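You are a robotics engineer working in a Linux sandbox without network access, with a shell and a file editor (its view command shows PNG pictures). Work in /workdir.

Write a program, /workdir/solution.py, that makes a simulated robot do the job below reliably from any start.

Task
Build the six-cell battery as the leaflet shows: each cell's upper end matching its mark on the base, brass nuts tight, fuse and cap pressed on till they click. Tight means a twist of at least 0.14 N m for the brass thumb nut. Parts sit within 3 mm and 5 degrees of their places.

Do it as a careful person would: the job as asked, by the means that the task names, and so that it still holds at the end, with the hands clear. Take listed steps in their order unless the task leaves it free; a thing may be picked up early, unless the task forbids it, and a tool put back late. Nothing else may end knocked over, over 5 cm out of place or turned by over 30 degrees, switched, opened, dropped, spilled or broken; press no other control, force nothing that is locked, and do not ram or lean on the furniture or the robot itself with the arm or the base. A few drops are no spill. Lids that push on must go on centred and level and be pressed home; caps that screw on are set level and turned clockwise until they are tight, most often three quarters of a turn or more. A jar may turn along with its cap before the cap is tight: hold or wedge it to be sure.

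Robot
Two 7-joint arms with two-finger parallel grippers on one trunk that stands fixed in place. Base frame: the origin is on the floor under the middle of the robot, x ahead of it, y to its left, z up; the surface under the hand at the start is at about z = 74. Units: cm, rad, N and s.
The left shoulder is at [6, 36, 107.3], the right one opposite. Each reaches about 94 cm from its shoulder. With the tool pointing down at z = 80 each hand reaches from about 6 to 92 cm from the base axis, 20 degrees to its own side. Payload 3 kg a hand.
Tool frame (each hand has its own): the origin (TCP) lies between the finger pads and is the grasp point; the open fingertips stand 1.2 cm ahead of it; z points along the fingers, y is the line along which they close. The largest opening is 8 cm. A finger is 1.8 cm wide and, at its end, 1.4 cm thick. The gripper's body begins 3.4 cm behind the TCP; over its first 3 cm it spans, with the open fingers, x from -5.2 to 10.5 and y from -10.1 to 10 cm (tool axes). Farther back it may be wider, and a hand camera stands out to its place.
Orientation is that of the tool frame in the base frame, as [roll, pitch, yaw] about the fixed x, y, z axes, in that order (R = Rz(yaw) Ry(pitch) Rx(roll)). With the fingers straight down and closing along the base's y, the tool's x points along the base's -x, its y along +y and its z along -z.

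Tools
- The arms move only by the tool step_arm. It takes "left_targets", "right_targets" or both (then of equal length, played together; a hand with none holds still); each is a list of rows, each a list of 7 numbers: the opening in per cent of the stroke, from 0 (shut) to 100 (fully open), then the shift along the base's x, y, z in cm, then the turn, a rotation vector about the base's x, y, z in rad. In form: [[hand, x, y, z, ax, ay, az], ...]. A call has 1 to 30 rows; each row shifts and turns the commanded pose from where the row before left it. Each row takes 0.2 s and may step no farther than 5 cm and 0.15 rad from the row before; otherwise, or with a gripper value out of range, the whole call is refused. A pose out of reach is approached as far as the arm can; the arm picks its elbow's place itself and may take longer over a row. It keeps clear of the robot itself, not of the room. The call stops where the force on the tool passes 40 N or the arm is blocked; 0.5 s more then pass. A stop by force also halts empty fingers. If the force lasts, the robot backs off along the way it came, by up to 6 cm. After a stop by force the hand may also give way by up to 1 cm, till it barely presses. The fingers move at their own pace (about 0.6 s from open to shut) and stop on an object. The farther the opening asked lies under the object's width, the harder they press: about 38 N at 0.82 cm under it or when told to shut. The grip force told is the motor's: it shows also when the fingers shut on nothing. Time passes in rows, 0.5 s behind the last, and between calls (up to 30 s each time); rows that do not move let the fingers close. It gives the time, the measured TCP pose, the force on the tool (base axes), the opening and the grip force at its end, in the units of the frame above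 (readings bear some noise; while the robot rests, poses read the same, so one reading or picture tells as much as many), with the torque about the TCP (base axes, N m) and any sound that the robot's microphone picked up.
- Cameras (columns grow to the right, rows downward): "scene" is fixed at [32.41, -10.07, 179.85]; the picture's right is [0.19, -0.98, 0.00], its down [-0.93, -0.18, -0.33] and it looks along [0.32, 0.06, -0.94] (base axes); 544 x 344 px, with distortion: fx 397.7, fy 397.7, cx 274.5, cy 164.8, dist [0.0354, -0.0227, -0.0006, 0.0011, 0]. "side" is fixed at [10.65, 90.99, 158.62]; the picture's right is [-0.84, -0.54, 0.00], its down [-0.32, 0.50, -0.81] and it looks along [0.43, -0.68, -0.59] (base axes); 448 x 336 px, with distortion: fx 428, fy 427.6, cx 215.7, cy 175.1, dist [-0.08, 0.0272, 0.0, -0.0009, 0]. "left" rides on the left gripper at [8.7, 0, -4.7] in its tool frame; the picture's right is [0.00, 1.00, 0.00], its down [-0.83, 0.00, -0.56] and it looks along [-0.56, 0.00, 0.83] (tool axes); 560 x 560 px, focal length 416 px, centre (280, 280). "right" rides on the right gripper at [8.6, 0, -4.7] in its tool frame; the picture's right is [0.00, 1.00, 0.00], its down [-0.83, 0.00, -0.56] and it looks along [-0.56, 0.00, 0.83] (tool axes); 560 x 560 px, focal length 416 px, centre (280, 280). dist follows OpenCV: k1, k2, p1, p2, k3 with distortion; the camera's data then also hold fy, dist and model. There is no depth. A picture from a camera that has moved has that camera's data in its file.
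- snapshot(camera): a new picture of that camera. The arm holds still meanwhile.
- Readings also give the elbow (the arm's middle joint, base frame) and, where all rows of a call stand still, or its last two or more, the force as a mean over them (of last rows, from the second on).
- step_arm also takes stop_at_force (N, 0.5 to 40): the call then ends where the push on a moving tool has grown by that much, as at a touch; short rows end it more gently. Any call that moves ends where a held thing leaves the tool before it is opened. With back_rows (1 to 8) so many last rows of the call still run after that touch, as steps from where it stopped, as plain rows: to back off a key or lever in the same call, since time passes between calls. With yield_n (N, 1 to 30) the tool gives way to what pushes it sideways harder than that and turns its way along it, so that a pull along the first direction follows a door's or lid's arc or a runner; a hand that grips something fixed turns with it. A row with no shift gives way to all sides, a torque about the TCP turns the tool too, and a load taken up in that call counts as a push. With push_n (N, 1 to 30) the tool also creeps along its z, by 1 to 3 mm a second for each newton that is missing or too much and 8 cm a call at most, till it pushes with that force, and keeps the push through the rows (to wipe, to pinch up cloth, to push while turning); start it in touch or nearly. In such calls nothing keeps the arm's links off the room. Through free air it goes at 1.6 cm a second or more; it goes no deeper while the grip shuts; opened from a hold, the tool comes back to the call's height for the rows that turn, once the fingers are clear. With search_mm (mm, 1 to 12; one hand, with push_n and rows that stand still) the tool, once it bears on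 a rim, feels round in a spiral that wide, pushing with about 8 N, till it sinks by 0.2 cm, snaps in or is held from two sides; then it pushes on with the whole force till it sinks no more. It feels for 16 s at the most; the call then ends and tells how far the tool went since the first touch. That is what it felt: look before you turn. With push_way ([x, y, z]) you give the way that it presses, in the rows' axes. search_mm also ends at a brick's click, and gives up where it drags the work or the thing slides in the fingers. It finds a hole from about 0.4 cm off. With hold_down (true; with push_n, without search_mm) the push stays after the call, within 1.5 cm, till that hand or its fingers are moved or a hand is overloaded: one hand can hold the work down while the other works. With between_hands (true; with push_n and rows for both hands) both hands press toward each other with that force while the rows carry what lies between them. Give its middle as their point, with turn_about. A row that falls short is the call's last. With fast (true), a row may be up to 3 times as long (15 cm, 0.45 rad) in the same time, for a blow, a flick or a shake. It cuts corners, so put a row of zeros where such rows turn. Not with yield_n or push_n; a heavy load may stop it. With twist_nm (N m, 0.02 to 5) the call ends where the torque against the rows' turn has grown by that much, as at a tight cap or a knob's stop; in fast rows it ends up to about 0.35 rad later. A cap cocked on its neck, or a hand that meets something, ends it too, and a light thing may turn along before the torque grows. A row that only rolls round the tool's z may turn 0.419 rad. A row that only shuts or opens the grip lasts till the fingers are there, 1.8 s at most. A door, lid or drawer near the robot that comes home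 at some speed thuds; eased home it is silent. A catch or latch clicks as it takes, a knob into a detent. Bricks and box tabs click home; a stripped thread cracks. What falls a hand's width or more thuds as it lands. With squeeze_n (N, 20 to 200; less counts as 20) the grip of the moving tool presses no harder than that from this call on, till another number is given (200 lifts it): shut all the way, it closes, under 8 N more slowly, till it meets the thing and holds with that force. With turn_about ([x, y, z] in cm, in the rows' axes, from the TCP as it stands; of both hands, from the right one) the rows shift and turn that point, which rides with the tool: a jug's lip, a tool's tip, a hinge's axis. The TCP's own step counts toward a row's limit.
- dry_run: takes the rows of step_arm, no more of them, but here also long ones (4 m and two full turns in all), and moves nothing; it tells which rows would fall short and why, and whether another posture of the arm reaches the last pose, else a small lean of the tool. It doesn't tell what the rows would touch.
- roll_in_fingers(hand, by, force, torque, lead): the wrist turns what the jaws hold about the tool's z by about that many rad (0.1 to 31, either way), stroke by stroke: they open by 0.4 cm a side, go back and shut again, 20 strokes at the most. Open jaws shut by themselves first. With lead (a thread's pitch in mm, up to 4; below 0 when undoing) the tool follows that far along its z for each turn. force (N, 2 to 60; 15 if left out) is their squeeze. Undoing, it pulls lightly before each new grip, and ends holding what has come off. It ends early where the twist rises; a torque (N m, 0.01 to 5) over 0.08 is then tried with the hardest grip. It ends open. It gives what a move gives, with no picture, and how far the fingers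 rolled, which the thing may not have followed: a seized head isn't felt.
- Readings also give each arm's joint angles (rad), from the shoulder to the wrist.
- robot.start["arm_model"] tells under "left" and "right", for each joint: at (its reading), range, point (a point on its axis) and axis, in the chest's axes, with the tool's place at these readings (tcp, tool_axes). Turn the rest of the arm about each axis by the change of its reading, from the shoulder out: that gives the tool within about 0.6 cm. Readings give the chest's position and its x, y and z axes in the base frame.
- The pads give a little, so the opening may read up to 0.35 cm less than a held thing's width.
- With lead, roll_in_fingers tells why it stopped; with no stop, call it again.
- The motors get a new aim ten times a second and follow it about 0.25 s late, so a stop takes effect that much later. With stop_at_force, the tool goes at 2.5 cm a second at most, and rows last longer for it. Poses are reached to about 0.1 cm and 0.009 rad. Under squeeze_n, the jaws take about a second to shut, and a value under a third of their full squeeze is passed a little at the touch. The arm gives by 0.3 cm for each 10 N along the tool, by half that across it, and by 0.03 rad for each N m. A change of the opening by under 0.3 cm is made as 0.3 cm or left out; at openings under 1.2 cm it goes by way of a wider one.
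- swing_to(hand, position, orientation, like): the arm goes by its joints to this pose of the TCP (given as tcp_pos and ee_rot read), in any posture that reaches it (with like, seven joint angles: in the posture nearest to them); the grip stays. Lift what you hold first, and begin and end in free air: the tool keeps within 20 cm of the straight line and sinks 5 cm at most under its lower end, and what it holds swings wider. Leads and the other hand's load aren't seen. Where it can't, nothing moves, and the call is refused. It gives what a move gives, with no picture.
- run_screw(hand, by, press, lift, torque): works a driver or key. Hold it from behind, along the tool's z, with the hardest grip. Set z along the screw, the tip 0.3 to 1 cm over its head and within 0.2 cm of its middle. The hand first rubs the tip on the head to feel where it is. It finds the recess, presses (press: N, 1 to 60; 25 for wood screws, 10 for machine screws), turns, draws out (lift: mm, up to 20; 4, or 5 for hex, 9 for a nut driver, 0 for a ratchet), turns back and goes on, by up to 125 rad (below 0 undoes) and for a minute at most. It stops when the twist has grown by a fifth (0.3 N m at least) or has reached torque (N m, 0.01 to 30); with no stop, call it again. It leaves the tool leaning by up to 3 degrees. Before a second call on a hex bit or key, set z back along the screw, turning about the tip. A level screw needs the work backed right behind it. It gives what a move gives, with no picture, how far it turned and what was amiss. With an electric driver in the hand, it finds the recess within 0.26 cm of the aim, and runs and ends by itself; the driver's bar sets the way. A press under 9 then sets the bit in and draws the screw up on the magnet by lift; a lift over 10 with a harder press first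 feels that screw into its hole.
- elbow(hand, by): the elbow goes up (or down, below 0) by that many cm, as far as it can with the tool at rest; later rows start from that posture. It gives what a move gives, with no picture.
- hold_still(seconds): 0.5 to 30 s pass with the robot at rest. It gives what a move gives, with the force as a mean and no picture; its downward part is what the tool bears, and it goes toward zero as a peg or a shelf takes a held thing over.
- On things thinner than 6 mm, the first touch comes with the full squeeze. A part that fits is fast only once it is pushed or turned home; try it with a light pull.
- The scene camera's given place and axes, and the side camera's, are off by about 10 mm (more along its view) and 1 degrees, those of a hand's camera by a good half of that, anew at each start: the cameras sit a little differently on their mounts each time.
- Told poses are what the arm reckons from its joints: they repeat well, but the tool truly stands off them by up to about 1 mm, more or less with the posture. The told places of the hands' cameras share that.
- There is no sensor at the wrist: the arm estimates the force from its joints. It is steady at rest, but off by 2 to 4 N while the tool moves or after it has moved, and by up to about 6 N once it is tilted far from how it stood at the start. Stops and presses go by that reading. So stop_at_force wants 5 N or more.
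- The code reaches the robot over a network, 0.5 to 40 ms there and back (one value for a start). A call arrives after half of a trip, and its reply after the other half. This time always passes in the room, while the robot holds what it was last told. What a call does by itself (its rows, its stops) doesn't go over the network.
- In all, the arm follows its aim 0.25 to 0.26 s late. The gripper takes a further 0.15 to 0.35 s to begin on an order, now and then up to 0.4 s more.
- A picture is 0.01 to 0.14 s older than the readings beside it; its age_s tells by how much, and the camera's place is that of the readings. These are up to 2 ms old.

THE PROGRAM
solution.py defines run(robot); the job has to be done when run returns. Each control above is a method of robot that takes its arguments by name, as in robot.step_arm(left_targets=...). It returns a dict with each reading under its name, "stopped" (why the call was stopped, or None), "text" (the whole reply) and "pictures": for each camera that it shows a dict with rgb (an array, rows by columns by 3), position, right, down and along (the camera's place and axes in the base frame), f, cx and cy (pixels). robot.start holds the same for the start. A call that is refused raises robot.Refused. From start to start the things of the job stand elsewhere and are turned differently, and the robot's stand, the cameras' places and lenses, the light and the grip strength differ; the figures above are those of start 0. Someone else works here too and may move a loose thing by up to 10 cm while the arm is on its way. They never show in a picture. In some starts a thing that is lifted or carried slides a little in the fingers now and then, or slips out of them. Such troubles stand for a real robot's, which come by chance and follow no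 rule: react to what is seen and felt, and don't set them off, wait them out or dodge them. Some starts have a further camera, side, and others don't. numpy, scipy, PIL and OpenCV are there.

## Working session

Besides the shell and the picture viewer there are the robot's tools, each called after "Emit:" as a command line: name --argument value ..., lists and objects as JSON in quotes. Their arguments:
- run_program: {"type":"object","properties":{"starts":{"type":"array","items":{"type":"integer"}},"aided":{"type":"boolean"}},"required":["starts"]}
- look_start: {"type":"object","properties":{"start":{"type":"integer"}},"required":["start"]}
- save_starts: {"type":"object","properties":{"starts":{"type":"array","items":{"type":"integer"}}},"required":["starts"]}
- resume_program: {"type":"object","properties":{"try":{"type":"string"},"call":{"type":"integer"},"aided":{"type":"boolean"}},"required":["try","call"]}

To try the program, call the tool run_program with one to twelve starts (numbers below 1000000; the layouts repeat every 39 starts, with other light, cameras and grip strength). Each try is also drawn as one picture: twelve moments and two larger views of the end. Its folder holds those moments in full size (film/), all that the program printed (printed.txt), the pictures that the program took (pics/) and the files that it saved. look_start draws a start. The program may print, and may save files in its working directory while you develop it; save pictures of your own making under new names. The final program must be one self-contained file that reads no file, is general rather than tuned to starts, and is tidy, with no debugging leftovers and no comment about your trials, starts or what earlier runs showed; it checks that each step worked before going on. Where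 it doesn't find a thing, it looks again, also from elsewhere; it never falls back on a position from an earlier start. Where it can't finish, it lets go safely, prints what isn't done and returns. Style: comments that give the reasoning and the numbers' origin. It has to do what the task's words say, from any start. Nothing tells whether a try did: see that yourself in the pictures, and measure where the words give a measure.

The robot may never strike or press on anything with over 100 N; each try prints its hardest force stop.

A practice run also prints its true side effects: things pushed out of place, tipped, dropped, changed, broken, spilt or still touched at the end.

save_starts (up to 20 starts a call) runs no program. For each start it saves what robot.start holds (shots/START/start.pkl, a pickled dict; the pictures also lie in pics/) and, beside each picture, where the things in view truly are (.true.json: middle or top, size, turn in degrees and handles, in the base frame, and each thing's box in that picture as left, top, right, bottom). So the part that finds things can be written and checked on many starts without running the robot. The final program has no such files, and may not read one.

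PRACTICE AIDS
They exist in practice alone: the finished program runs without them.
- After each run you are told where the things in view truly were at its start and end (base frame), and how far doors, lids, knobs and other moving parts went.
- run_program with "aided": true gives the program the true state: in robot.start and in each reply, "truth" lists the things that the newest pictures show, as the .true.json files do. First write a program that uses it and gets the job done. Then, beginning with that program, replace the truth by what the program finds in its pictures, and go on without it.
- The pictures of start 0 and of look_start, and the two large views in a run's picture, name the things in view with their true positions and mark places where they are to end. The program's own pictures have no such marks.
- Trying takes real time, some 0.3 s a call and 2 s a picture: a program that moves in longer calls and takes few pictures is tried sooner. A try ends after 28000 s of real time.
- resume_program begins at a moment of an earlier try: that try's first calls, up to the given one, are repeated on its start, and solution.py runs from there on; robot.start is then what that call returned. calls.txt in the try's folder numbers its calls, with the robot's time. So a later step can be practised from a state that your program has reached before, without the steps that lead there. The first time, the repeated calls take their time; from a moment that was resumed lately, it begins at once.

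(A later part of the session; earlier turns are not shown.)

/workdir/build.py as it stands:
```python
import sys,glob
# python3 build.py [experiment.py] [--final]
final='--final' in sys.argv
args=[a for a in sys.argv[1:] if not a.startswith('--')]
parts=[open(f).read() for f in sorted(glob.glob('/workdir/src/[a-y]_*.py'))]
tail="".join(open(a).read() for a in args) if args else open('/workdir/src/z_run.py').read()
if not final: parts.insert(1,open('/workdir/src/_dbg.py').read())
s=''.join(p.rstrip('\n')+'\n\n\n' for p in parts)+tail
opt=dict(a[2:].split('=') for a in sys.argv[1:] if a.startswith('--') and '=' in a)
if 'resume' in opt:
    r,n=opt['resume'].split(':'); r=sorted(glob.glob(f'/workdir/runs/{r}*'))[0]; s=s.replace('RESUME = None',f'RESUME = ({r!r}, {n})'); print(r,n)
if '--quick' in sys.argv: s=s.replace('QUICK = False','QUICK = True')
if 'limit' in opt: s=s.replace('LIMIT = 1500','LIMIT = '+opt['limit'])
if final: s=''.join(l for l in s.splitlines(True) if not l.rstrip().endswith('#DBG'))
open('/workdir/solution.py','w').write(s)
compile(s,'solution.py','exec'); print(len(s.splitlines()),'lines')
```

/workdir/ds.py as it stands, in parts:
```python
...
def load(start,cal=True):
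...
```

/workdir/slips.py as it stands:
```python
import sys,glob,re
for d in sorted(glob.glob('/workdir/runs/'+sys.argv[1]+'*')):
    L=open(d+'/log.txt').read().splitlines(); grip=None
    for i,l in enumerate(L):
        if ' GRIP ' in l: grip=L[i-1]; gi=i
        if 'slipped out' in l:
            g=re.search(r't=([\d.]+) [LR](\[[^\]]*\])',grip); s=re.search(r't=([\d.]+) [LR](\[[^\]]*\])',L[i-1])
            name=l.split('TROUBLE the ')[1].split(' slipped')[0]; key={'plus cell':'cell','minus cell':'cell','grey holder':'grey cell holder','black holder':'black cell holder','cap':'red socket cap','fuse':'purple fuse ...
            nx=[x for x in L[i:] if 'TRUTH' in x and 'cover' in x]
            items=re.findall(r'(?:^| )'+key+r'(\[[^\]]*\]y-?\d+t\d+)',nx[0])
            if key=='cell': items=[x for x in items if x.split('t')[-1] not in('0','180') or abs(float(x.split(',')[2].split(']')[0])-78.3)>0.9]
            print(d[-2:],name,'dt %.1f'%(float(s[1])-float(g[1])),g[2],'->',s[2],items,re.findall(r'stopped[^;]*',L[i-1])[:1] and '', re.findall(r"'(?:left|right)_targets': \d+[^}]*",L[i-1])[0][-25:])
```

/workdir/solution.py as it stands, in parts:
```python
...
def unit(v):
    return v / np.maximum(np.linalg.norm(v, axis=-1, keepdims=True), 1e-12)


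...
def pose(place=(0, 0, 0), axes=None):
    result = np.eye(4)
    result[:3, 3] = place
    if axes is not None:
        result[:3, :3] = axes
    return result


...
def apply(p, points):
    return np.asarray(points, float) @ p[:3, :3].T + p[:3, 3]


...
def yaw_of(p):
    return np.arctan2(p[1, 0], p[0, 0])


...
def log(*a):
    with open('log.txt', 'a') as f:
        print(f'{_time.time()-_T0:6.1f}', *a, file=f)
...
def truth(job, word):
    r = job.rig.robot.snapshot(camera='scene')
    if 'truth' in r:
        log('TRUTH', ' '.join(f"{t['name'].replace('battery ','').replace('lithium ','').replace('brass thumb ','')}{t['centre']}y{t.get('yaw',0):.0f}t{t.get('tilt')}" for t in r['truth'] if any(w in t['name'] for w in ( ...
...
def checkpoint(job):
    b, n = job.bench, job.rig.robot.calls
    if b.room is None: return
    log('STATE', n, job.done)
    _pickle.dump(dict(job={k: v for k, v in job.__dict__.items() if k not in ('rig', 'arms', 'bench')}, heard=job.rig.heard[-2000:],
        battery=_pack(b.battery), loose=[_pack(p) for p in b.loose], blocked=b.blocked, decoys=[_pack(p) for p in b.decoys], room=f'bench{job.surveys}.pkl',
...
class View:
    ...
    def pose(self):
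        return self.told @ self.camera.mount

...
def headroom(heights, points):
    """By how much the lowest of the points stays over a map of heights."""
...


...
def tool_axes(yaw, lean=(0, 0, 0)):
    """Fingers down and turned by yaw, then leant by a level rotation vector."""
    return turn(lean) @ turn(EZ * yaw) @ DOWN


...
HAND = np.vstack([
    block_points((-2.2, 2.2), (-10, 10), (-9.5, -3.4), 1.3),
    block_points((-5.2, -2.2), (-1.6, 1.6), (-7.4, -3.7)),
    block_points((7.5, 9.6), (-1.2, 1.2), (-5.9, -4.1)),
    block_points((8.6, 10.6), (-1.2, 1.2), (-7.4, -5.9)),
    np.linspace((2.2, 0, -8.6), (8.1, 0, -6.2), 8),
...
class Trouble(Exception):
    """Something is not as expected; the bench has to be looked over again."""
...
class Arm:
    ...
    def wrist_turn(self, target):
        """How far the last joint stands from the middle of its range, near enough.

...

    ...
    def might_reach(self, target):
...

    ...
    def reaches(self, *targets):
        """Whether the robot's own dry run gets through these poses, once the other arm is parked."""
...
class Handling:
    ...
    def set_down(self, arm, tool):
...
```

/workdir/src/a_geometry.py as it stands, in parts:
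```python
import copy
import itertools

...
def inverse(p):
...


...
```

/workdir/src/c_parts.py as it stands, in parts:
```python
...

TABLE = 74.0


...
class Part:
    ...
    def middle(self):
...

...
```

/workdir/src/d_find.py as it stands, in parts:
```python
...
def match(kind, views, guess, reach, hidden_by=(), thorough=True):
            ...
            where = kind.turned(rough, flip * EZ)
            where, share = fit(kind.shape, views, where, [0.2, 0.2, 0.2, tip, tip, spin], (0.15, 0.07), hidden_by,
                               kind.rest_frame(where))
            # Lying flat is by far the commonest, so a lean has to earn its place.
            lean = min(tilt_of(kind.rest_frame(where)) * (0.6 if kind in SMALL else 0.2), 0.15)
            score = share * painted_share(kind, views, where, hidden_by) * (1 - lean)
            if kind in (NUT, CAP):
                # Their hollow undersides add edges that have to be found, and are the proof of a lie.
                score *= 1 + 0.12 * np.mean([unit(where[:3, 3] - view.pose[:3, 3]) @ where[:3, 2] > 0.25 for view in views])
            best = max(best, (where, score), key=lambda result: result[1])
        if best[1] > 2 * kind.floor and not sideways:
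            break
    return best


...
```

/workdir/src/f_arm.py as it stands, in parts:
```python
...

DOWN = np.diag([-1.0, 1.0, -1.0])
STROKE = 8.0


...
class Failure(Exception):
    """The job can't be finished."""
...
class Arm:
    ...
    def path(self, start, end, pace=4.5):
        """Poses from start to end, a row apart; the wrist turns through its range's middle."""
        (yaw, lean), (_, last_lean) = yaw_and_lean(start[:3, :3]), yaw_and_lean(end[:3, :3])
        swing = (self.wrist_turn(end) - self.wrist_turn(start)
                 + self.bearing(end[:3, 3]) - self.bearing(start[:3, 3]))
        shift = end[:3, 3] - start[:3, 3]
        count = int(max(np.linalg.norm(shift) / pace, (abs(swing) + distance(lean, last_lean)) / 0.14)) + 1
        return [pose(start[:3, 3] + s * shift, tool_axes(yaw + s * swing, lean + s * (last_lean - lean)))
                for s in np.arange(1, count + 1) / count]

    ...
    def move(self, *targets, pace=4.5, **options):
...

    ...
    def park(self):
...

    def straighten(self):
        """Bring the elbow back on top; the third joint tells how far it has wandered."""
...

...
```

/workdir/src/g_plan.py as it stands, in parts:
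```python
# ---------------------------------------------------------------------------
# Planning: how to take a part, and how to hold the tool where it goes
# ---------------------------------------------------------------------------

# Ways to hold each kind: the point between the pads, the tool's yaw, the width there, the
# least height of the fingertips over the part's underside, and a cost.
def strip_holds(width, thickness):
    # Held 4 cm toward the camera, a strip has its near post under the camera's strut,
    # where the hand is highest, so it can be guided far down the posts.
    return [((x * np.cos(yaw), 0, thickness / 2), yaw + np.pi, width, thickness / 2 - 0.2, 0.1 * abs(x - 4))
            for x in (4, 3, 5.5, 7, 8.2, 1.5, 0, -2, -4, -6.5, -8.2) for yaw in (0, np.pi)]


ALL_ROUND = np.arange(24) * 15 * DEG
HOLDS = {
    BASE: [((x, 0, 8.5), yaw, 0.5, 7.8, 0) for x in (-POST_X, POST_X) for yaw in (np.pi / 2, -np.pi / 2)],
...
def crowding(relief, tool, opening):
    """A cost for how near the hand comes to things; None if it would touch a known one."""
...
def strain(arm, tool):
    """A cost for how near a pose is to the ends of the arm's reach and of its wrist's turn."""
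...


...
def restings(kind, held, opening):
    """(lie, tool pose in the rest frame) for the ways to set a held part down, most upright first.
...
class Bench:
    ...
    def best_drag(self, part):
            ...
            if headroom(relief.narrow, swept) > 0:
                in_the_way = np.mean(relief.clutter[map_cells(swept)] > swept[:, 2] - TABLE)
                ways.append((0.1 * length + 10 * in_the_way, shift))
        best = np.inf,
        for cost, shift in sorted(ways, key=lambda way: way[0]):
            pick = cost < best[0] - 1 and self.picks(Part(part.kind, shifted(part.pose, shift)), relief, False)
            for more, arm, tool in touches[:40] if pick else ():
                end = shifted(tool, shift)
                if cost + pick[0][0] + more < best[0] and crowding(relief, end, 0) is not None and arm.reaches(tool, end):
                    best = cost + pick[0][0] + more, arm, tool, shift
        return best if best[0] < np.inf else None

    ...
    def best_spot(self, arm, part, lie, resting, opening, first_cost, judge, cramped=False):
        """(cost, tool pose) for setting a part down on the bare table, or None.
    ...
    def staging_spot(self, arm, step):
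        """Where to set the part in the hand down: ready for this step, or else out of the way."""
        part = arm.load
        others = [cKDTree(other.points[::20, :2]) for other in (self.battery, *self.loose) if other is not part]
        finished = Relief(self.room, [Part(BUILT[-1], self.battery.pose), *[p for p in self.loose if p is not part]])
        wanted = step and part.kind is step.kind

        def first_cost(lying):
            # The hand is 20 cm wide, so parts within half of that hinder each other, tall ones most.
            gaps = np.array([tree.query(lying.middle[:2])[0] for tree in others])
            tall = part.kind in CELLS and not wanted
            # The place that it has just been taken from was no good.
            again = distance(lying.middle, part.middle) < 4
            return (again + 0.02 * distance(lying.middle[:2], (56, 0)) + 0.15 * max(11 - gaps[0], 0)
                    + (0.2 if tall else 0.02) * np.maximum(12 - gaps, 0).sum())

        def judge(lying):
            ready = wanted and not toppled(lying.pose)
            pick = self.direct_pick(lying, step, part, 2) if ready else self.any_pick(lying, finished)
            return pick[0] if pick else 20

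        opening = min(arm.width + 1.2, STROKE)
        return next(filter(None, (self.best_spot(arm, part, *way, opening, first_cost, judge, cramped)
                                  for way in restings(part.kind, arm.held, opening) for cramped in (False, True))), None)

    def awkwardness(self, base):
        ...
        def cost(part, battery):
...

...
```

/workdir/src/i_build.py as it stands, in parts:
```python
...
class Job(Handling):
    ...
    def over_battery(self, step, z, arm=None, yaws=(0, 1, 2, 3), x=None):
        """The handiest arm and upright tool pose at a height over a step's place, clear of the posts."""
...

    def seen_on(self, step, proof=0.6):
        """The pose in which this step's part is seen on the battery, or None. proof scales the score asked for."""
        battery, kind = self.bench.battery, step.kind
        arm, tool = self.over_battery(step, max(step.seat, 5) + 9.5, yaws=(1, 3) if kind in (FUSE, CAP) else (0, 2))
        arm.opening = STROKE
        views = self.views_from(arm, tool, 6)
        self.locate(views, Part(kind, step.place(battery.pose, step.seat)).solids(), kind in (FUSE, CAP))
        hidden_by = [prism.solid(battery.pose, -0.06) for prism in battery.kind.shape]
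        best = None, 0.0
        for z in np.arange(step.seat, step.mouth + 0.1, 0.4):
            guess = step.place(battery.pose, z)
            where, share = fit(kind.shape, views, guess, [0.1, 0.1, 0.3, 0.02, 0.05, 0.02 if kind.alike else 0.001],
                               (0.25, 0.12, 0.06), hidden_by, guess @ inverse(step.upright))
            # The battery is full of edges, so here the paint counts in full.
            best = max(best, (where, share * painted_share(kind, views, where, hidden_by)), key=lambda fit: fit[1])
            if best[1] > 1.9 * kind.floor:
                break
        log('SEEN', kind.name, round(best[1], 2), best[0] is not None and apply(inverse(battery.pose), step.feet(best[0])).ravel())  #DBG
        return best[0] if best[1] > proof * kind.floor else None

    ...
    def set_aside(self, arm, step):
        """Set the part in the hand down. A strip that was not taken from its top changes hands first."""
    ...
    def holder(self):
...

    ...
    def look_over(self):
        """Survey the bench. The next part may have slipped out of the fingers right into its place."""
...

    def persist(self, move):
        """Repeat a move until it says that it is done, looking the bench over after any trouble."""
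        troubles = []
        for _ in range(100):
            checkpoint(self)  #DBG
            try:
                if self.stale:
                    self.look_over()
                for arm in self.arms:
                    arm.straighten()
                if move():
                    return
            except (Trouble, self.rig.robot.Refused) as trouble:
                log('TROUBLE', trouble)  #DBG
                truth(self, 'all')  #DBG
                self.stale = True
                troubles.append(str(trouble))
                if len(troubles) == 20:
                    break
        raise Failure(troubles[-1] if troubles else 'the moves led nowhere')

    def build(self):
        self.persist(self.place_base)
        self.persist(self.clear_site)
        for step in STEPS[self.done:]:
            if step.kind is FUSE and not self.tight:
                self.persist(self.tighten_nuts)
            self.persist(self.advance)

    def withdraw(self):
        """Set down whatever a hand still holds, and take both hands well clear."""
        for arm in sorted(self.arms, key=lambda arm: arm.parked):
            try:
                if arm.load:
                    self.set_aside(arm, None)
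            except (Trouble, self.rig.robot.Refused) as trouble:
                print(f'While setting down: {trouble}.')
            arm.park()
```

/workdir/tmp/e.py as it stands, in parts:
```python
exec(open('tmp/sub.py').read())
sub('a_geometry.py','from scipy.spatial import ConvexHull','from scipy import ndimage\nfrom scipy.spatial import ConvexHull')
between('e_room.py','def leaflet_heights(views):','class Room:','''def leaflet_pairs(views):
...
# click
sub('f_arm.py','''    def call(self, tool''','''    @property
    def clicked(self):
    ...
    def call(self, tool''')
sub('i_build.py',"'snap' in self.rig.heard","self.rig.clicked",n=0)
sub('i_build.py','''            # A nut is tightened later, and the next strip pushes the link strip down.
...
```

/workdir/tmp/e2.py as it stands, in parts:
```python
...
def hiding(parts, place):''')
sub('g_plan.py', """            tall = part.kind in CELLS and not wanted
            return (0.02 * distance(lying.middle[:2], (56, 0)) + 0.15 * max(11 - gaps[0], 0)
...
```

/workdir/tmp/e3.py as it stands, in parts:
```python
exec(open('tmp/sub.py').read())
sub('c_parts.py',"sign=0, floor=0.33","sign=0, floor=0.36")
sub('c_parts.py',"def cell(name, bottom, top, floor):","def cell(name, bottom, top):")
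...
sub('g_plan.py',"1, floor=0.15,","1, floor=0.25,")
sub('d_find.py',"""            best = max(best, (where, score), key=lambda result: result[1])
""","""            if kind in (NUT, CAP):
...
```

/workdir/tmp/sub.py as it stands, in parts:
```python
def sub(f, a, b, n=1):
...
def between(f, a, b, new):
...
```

```bash
cd /workdir && cat tmp/slips.py; export PYTHONPATH=$PYTHONPATH:/workdir; python3 tmp/slips.py 30 2>&1 | tail -60 | cut -c1-200; grep -il crack runs/*/log.txt | head
```

```text
import glob,re,sys,numpy as np
W={'base':'base','link strip':'link','black holder':'black cell','grey holder':'grey cell','contact board':'contact','cover':'cover','plus cell':'cell','minus cell':'cell','nut':'nut','fuse':'fuse','cap':'cap'}
for d in sorted(glob.glob('/workdir/runs/0*')):
    n=int(d.split('/')[-1][:3])
    if n<int(sys.argv[1]): continue
    try: L=open(d+'/log.txt').read().splitlines()
    except: continue
    for i,l in enumerate(L):
        m=re.search(r'TROUBLE the (.*) (slipped|could not be made)',l)
        if not m: continue
        tags=[x.split()[1] for x in L[max(i-40,0):i] if len(x.split())>1 and x.split()[1].isupper() and x.split()[1]!='DRY']
        tags=tags[::-1]; tags=tags[:tags.index('GRIP')+1] if 'GRIP' in tags else tags[:8]
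        last=[x for x in L[:i] if '+' in x and ' t=' in x][-1]; pos=re.search(r' [LR]\[([^\]]*)\]',last)[1]
        T=re.findall(r'([a-z][a-z ]*)\[([^\]]*)\]y(-?\d+)t(\w+)',L[i+1])
        base=[t for t in T if t[0].strip()=='base']; b=np.array(eval(base[0][1])) if base else np.zeros(3)
        c=[(t[1],t[3]) for t in T if t[0].strip().startswith(W[m[1]]) or t[0].strip().endswith(W[m[1]]) and W[m[1]]!='cell']
        if W[m[1]] in('cell','nut'): c=[x for x in c if x[1] not in ('0','180') or eval(x[0])[2] not in (77.5,78.1,79.1,85.0)]
        p=np.array(eval(pos))
        print(d.split('/')[-1].replace('_start',':'),m[1],m[2][:4],''.join(t[0] for t in tags[::-1]),'tcp-base',(p-b).round(0),[( (np.array(eval(x[0]))-b*(1,1,0)).round(1).tolist(),x[1]) for x in c])
036:59 contact board slip GHSP tcp-base [14. 18.  8.] [([18.5, 24.9, 76.2], '3')]
036:59 nut slip GHSP tcp-base [  6. -21.   2.] [([12.7, 5.0, 74.6], '0'), ([5.9, -22.1, 74.6], '0')]
036:61 black holder slip GHSP tcp-base [ 6. 20.  8.] [([8.1, 20.2, 75.8], '4')]
036:64 grey holder coul GH tcp-base [-22.  25.   0.] [([-19.9, 28.4, 78.5], '15')]
036:64 cap slip GHSP tcp-base [ 15. -16.  13.] [([29.8, -35.0, 74.9], '85')]
036:65 plus cell slip G tcp-base [ 9. -8.  5.] [([7.4, -6.8, 77.7], '28')]
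036:67 link strip slip GHSP tcp-base [-8.  4.  9.] [([-12.0, 3.5, 74.3], '0')]
036:67 black holder slip G tcp-base [ 6. 26.  1.] [([6.3, 22.5, 76.0], '0')]
036:67 black holder slip GHSP tcp-base [ 6. 19.  8.] [([6.4, 21.6, 76.0], '0')]
036:67 plus cell slip GHSP tcp-base [ 6.  5. 15.] [([5.9, 5.8, 75.1], '90')]
037:58 nut slip G tcp-base [21.  2. -0.] [([23.9, 3.8, 74.6], '180'), ([-14.6, -18.9, 74.6], '0')]
037:58 cap slip G tcp-base [-5. -8. -1.] [([-5.1, -7.5, 74.8], '180')]
037:59 nut slip G tcp-base [  6. -24.  -0.] [([12.7, 5.0, 74.6], '0'), ([4.6, -19.6, 74.6], '180')]
038:39 plus cell slip GHSP tcp-base [-6.  6. 15.] [([-13.5, 1.7, 75.8], '101')]
038:40 plus cell slip GHSP tcp-base [14. -5. 12.] [([13.2, -6.6, 75.4], '96')]
038:40 plus cell coul GHSPLHHLAH tcp-base [-3. -0.  3.] [([-1.2, -0.2, 79.1], '179'), ([-3.4, -0.4, 79.2], '4')]
038:40 plus cell coul IPLHHLAH tcp-base [-3. -0.  3.] [([-1.2, -0.1, 79.1], '179'), ([-3.4, -0.4, 79.2], '4')]
038:40 minus cell slip GHSP tcp-base [ 1. -7. 15.] [([13.5, -1.4, 75.1], '90')]
038:40 minus cell coul GHSPLHHLAH tcp-base [-6. -1.  3.] [([-5.8, -0.7, 79.1], '177')]
038:40 nut slip GHSP tcp-base [22.  2.  2.] [([22.3, 2.1, 74.6], '0'), ([-8.1, -0.9, 84.8], '0')]
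039:78 plus cell slip GHSP tcp-base [ 12. -28.  12.] [([5.8, -29.5, 75.1], '91')]
039:78 minus cell slip G tcp-base [ 17. -16.   5.] []
039:78 contact board slip G tcp-base [-12.  -6.  -0.] [([-15.0, -7.5, 75.0], '0')]
039:78 contact board slip G tcp-base [-12.  -6.  -0.] [([-14.6, -7.7, 75.0], '0')]
039:84 plus cell coul GHSPLHHLAH tcp-base [-1.  2.  3.] [([-0.7, 1.2, 79.2], '3')]
039:89 plus cell slip G tcp-base [ 53. -40.   5.] [([34.0, -33.7, 74.9], '0')]
039:89 minus cell slip G tcp-base [ 31. -34.   5.] []
039:91 base slip G tcp-base [ 0.  7. 13.] [([0.0, 0.0, 79.4], '0')]
039:96 plus cell slip G tcp-base [20.  0.  5.] [([20.0, 0.2, 77.6], '2')]
039:98 plus cell slip G tcp-base [-14.   1.   5.] []
039:98 plus cell slip G tcp-base [-10.  -9.   4.] []
039:98 nut slip GHSP tcp-base [-15.  -6.  -0.] [([-19.2, -6.8, 74.6], '180')]
040:78 minus cell slip G tcp-base [ 46. -13.   5.] []
040:78 nut slip GHSP tcp-base [12. -6.  7.] [([12.8, -7.8, 74.7], '5')]
040:78 fuse coul GHSPSH tcp-base [33.  4.  6.] [([34.1, 4.3, 74.4], '90')]
040:78 fuse slip GHSPSHTTS tcp-base [33.  4. 21.] [([34.1, 4.3, 74.4], '90')]
040:81 minus cell slip G tcp-base [ 30. -38.   5.] []
040:85 minus cell coul GH tcp-base [ 23. -16.   5.] [([20.2, -20.4, 74.9], '0')]
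040:85 minus cell slip GHTTS tcp-base [ 23. -16.   6.] [([20.2, -20.4, 74.9], '0')]
040:85 cover coul GH tcp-base [ 3. 27.  1.] [([3.1, 23.4, 75.9], '0')]
040:85 cover slip GHTTS tcp-base [ 3. 27.  2.] [([3.1, 23.4, 75.9], '0')]
043:125 plus cell slip G tcp-base [-21. -17.   5.] []
043:127 cover slip GHSP tcp-base [-16.  20.   6.] [([-16.8, 24.8, 74.5], '180')]
043:127 nut slip GHSP tcp-base [ 18. -29.   7.] [([11.2, -29.9, 74.6], '0')]
043:127 fuse slip GHSP tcp-base [-8.  2.  6.] [([-8.4, -0.7, 74.4], '90')]
043:129 nut slip GHSP tcp-base [-14. -12.   3.] [([-11.8, -0.9, 74.6], '0'), ([-15.2, -12.6, 74.6], '0')]
043:129 nut slip GHSP tcp-base [-10.   2.   2.] [([-10.7, 1.0, 74.6], '0')]
043:129 nut slip LHHLAHIS tcp-base [-12. -15.   7.] [([-11.1, -13.1, 74.6], '0')]
043:129 cap slip GHSP tcp-base [ 7.  3. 11.] [([6.4, 4.0, 75.4], '49')]
043:131 link strip slip GHSP tcp-base [-4. 24.  6.] [([-3.4, 20.0, 75.7], '0')]
043:131 nut slip GHSP tcp-base [ 14. -17.   6.] [([24.9, -25.8, 75.0], '85')]
043:133 grey holder slip GHSP tcp-base [-15.  12.   9.] [([-18.3, 12.9, 74.9], '13')]
043:136 plus cell slip GHSPS tcp-base [-7. -8. 14.] [([4.0, -1.6, 79.5], '16')]
043:139 plus cell slip G tcp-base [17.  7.  5.] []
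043:139 plus cell slip G tcp-base [17.  7.  5.] []
047:122 plus cell slip GHSP tcp-base [ 5.  8. 14.] [([3.7, 7.9, 76.8], '56')]
047:122 contact board slip G tcp-base [23. 31.  1.] [([22.7, 28.2, 76.2], '4')]
047:122 cover slip GHSP tcp-base [ 8. 26.  7.] [([8.9, 27.5, 75.9], '0')]
047:149 contact board slip G tcp-base [17. 31.  1.] [([16.7, 27.9, 76.4], '5')]
047:149 nut slip GHSP tcp-base [-6. -4. 11.] [([-1.3, -34.0, 74.8], '21'), ([-7.0, -3.9, 75.4], '0')]
```

```bash
cd /workdir && for d in runs/047*; do grep " TRUTH" $d/log.txt | tail -1 | grep -oE "(link strip|black cell holder|grey cell holder|contact board|cover|nut|fuse|socket cap|cap)\[[^]]*\]y-?[0-9]+t[0-9A-Za-z]+" | sed -E 's/\[[^]]*\]//' | tr '\n' ' '; echo; done; ls runs/047_start144; du -sh runs; df -h /workdir | tail -1
```

```text
link stripy-2t0 black cell holdery-2t0 grey cell holdery178t0 contact boardy178t0 covery178t0 nuty-119t0 nuty159t0 fusey-2t0 socket capy178t0 
link stripy-103t0 black cell holdery77t0 grey cell holdery-103t0 contact boardy-103t0 covery-103t0 nuty-13t0 nuty-93t0 fusey77t0 socket capy-103t0 
link stripy112t0 black cell holdery111t0 grey cell holdery-69t0 contact boardy-69t0 covery-69t0 nuty77t0 nuty-168t0 fusey111t0 socket capy112t0 
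link stripy5t0 black cell holdery-175t0 grey cell holdery5t0 contact boardy5t0 covery5t0 nuty-86t0 nuty34t0 fusey-175t0 socket capy-175t0 
link stripy-104t0 black cell holdery-104t0 grey cell holdery-104t0 contact boardy-104t0 covery-104t0 nuty-42t0 nuty117t0 fusey76t0 socket capy76t0 
link stripy76t0 black cell holdery-104t0 grey cell holdery76t0 contact boardy-104t0 covery-104t0 nuty-92t0 nuty-98t0 fusey76t0 socket capy76t0 
link stripy-128t0 black cell holdery-128t0 grey cell holdery52t0 contact boardy52t0 covery52t0 nuty82t0 nuty43t0 fusey-128t0 socket capy51t0 
link stripy-100t0 black cell holdery-100t0 grey cell holdery80t0 contact boardy-100t0 covery-100t0 nuty-153t0 nuty65t0 fusey80t0 socket capy-100t0 
link stripy-103t0 black cell holdery-103t0 grey cell holdery77t0 contact boardy-103t0 covery-103t0 nuty15t0 nuty148t0 fusey77t0 socket capy77t0 
link stripy2t0 black cell holdery-178t0 grey cell holdery-178t0 contact boardy-178t0 covery-178t0 nuty114t0 nuty175t0 fusey-178t0 socket capy2t0 
link stripy95t0 black cell holdery-85t0 grey cell holdery95t0 contact boardy-85t0 covery-85t0 nuty-30t0 nuty114t0 fusey95t0 socket capy-84t0 
link stripy72t0 black cell holdery-108t0 grey cell holdery72t0 contact boardy-108t0 covery-108t0 nuty34t0 nuty10t0 fusey72t0 socket capy-108t0 
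bench1.pkl
bench2.pkl
calls.txt
film
film.png
kept.pkl
log.txt
pics
printed.txt
solution.py
state1002.pkl
state102.pkl
state1022.pkl
state112.pkl
state119.pkl
state128.pkl
state135.pkl
state142.pkl
state150.pkl
state171.pkl
state176.pkl
state181.pkl
state189.pkl
state210.pkl
state215.pkl
state222.pkl
state229.pkl
state239.pkl
state256.pkl
state261.pkl
state270.pkl
state280.pkl
state296.pkl
state301.pkl
state312.pkl
state327.pkl
state332.pkl
state340.pkl
state346.pkl
state355.pkl
state370.pkl
state375.pkl
state380.pkl
state388.pkl
state408.pkl
state413.pkl
state421.pkl
state440.pkl
state445.pkl
state452.pkl
state460.pkl
state479.pkl
state484.pkl
state490.pkl
state499.pkl
state520.pkl
state525.pkl
state530.pkl
state538.pkl
state554.pkl
state559.pkl
state567.pkl
state573.pkl
state635.pkl
state641.pkl
state650.pkl
state697.pkl
state702.pkl
state710.pkl
state752.pkl
state757.pkl
state89.pkl
state931.pkl
state938.pkl
state946.pkl
state95.pkl
state966.pkl
state987.pkl
state994.pkl
12G	runs
/dev/vda        252G   15G   68G  18% /
```

```bash
cd /workdir && cp -r src old/src_ctx11 && python3 - <<'E'
import pickle,glob,numpy as np
print({tuple(np.round(pickle.load(open(f,'rb'))['chest position'],1)) for f in glob.glob('shots/*/start.pkl')})
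E
cat tmp/sub.py; python3 -m pyflakes --version; python3 -m pycodestyle --version; python3 -m flake8 --version; python3 --version; python3 -c "import numpy;print(numpy.__version__)"
```

```text
{(np.float64(-0.0), np.float64(-0.0), np.float64(107.3))}
def sub(f, a, b, n=1):
    f='/workdir/src/'+f; s=open(f).read(); assert s.count(a)>=1, (f,a); assert n!=1 or s.count(a)==1,(f,a,s.count(a)); open(f,'w').write(s.replace(a,b))
def between(f, a, b, new):
    f='/workdir/src/'+f; s=open(f).read(); i=s.index(a); j=s.index(b,i) if b else len(s); open(f,'w').write(s[:i]+new+s[j:])
Python 3.13.15
2.3.5
python3.13: No module named pyflakes
python3.13: No module named pycodestyle
python3.13: No module named flake8
```

```bash
cd /workdir && cat > tmp/e1.py <<'E'
exec(open('tmp/sub.py').read())
sub('a_geometry.py','import copy\n','''"""Builds the six-cell battery of the leaflet, with two arms and their hand cameras.

The bench is surveyed from above, and the base's known shape calibrates both cameras. Each part is
found by its paint and measured by fitting its edges to the pictures: on the bench, in the fingers,
and on the battery, where it has to be seen in its place before the next step begins. A part that
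can't go on as it was taken is set down and taken afresh. Anything unexpected raises Trouble; then
the bench is surveyed again, from elsewhere, and the step goes on from what is found.
"""

import copy
''')
sub('c_parts.py','TABLE = 74.0\n',"# The table top's height, as the task tells it.\nTABLE = 74.0\n")
sub('f_arm.py','''DOWN = np.diag([-1.0, 1.0, -1.0])
STROKE = 8.0
''','''# The tool's axes with the fingers straight down, and the jaws' largest opening, as the task tells them.
DOWN = np.diag([-1.0, 1.0, -1.0])
STROKE = 8.0
''')
sub('f_arm.py','''        """Poses from start to end, a row apart; the wrist turns through its range's middle."""''',
'''        """Poses from start to end, a row apart; the wrist turns through its range's middle.

        A row may step 5 cm and 0.15 rad; pace and the 0.14 stay a little under that."""''')
sub('g_plan.py','''# Planning: how to take a part, and how to hold the tool where it goes
''','''# Planning: how to take a part, and how to hold the tool where it goes.
# Choices are ranked by costs, which are judgements and not measures: 0.1 is a matter of
# taste, 1 is a noticeable risk (as a lean of 30 degrees is), and 4 or more is a last resort.
''')
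sub('g_plan.py','''# Ways to hold each kind: the point between the pads, the tool's yaw, the width there, the
# least height of the fingertips over the part's underside, and a cost.
def strip_holds''','''def strip_holds''')
sub('g_plan.py','''HOLDS = {''','''# Ways to hold each kind: the point between the pads, the tool's yaw, the width there, the
# least height of the fingertips over the part's underside, and a cost.
HOLDS = {''')
between('i_build.py','    def persist(self, move):','    def build(self):','''    def persist(self, move):
        """Repeat a move until it says that it is done, looking the bench over after any trouble.

        Twenty troubles are five surveys from each of the places; more would show nothing new."""
        troubles = []
        for _ in range(100):
            checkpoint(self)  #DBG
            try:
                if self.stale:
                    self.look_over()
                for arm in self.arms:
                    arm.straighten()
                if move():
                    return
            # A ValueError is a measurement that had nothing to go on, such as a fit with no view of its part.
            except (Trouble, ValueError, self.rig.robot.Refused) as trouble:
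                log('TROUBLE', trouble, __import__('traceback').format_exc() * isinstance(trouble, ValueError))  #DBG
                truth(self, 'all')  #DBG
                self.stale = True
                troubles.append(str(trouble))
                if len(troubles) == 20:
                    break
                print(f'Looking again, as {trouble}.')
        raise Failure(troubles[-1] if troubles else 'the moves led nowhere')

''')
between('i_build.py','    def withdraw(self):',None,'''    def withdraw(self):
        """Set down whatever a hand still holds, and take both hands well clear."""
        for attempt in range(6):
            arm = self.holder()
            try:
                if arm and attempt < 3:
                    self.set_aside(arm, None)
                elif arm:
                    # With no better spot, the part goes back to where it was taken from.
                    self.set_down(arm, arm.load.pose @ inverse(arm.held))
                else:
                    for arm in sorted(self.arms, key=lambda arm: arm.parked):
                        arm.park()
                    return
            except (Trouble, ValueError, self.rig.robot.Refused) as trouble:
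                print(f'While withdrawing: {trouble}.')
''')
E
python3 tmp/e1.py && python3 build.py --final && awk 'length>120{print FILENAME": "FNR": "length}' solution.py; grep -nE "log\(|QUICK|RESUME|truth|DBG|\.score|checkpoint|keep\(" solution.py; cat > tmp/unused.py <<'E'
import ast,re,sys,collections
s=open('/workdir/solution.py').read(); t=ast.parse(s)
loads=collections.Counter()
for n in ast.walk(t):
    if isinstance(n,ast.Name) and isinstance(n.ctx,ast.Load): loads[n.id]+=1
    if isinstance(n,ast.Attribute) and isinstance(n.ctx,ast.Load): loads[n.attr]+=1
for n in ast.walk(t):
    if isinstance(n,(ast.FunctionDef,ast.ClassDef)) and not loads[n.name] and not n.name.startswith('__'): print('unused def',n.name)
    if isinstance(n,ast.Attribute) and isinstance(n.ctx,ast.Store) and not loads[n.attr]: print('unused attr',n.attr,n.lineno)
    if isinstance(n,ast.FunctionDef):
        l={m.id for m in ast.walk(n) if isinstance(m,ast.Name) and isinstance(m.ctx,ast.Load)}
        for m in ast.walk(n):
            if isinstance(m,ast.Name) and isinstance(m.ctx,ast.Store) and m.id not in l and m.id!='_': print('unused local',n.name,m.id,m.lineno)
        for a in n.args.args:
            if a.arg not in l and a.arg!='self': print('unused arg',n.name,a.arg)
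for n in t.body:
    for m in ast.walk(n) if isinstance(n,(ast.Assign,ast.Import,ast.ImportFrom)) else ():
        if isinstance(m,ast.Name) and isinstance(m.ctx,ast.Store) and not loads[m.id]: print('unused global',m.id)
        if isinstance(m,ast.alias) and not loads[(m.asname or m.name)]: print('unused import',m.name)
E
python3 tmp/unused.py; grep -n "over_battery(" solution.py
```

```text
2405 lines
solution.py: 714: 124
solution.py: 1527: 122
solution.py: 1593: 121
137:    pixels = np.log(np.concatenate([rgb[::8, ::8].reshape(-1, 3) for rgb in images]) + 1.0)
744:        within, beyond = (np.log(view.colours(view.project(side)[None])[0] + 0.05) for side in sides)
unused def run
unused arg over_battery arm
2110:    def over_battery(self, step, z, arm=None, yaws=(0, 1, 2, 3), x=None):
2127:        arm, tool = self.over_battery(step, max(step.seat, 5) + 9.5, yaws=(1, 3) if kind in (FUSE, CAP) else (0, 2))
2149:        arm, tool = self.over_battery(step, top + TIP, yaws=(1, 3) if step.kind in (FUSE, CAP) else (0, 2), x=x)
2218:        arm, _ = self.over_battery(step, step.seat + 1.4)
```

```bash
cd /workdir && sed -n '714p;1527p;1593p' solution.py && cat > tmp/e2.py <<'E'
exec(open('tmp/sub.py').read())
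between('i_build.py','    def over_battery(','    def seen_on(','''    def over_battery(self, step, z, yaws=(0, 1, 2, 3), x=None):
        """The handiest arm and upright tool pose at a height over a step's place, clear of the posts.

        yaws are the quarter turns against the battery that the tool may stand at."""
        battery, relief = self.bench.battery.pose, self.bench.relief()
        options = []
        for arm, k in itertools.product(self.arms, yaws):
            place = apply(battery, (step.x if x is None else x, 0, z))
            tool = pose(place, tool_axes(yaw_of(battery) + k * np.pi / 2))
            if arm.might_reach(tool) and headroom(relief.wide, apply(tool, HAND)) > 0.1:
                turn_to = abs(arm.wrist_turn(tool) - arm.wrist_turn(arm.aim))
                options.append((strain(arm, tool) + 0.1 * turn_to + arm.parked, arm, tool))
        if not options:
            raise Trouble(f'no hand can get over the {step.kind.name}')
        return min(options, key=lambda option: option[0])[1:]

''')
sub('d_find.py','''                score *= 1 + 0.12 * np.mean([unit(where[:3, 3] - view.pose[:3, 3]) @ where[:3, 2] > 0.25 for view in views])
''','''                from_under = [unit(where[:3, 3] - view.pose[:3, 3]) @ where[:3, 2] > 0.25 for view in views]
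                score *= 1 + 0.12 * np.mean(from_under)
''')
sub('g_plan.py','''                if cost + pick[0][0] + more < best[0] and crowding(relief, end, 0) is not None and arm.reaches(tool, end):
                    best = cost + pick[0][0] + more, arm, tool, shift
''','''                total = cost + pick[0][0] + more
                if total < best[0] and crowding(relief, end, 0) is not None and arm.reaches(tool, end):
                    best = total, arm, tool, shift
''')
sub('g_plan.py','''        return next(filter(None, (self.best_spot(arm, part, *way, opening, first_cost, judge, cramped)
                                  for way in restings(part.kind, arm.held, opening) for cramped in (False, True))), None)
''','''        spots = (self.best_spot(arm, part, *way, opening, first_cost, judge, cramped)
                 for way in restings(part.kind, arm.held, opening) for cramped in (False, True))
        return next(filter(None, spots), None)
''')
E
python3 tmp/e2.py && python3 build.py --final && awk 'length>120{print FILENAME": "FNR": "length}' solution.py; python3 tmp/unused.py; cp solution.py old/final_1.py
```

```text
                score *= 1 + 0.12 * np.mean([unit(where[:3, 3] - view.pose[:3, 3]) @ where[:3, 2] > 0.25 for view in views])
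                if cost + pick[0][0] + more < best[0] and crowding(relief, end, 0) is not None and arm.reaches(tool, end):
                                  for way in restings(part.kind, arm.held, opening) for cramped in (False, True))), None)
2410 lines
unused def run
```

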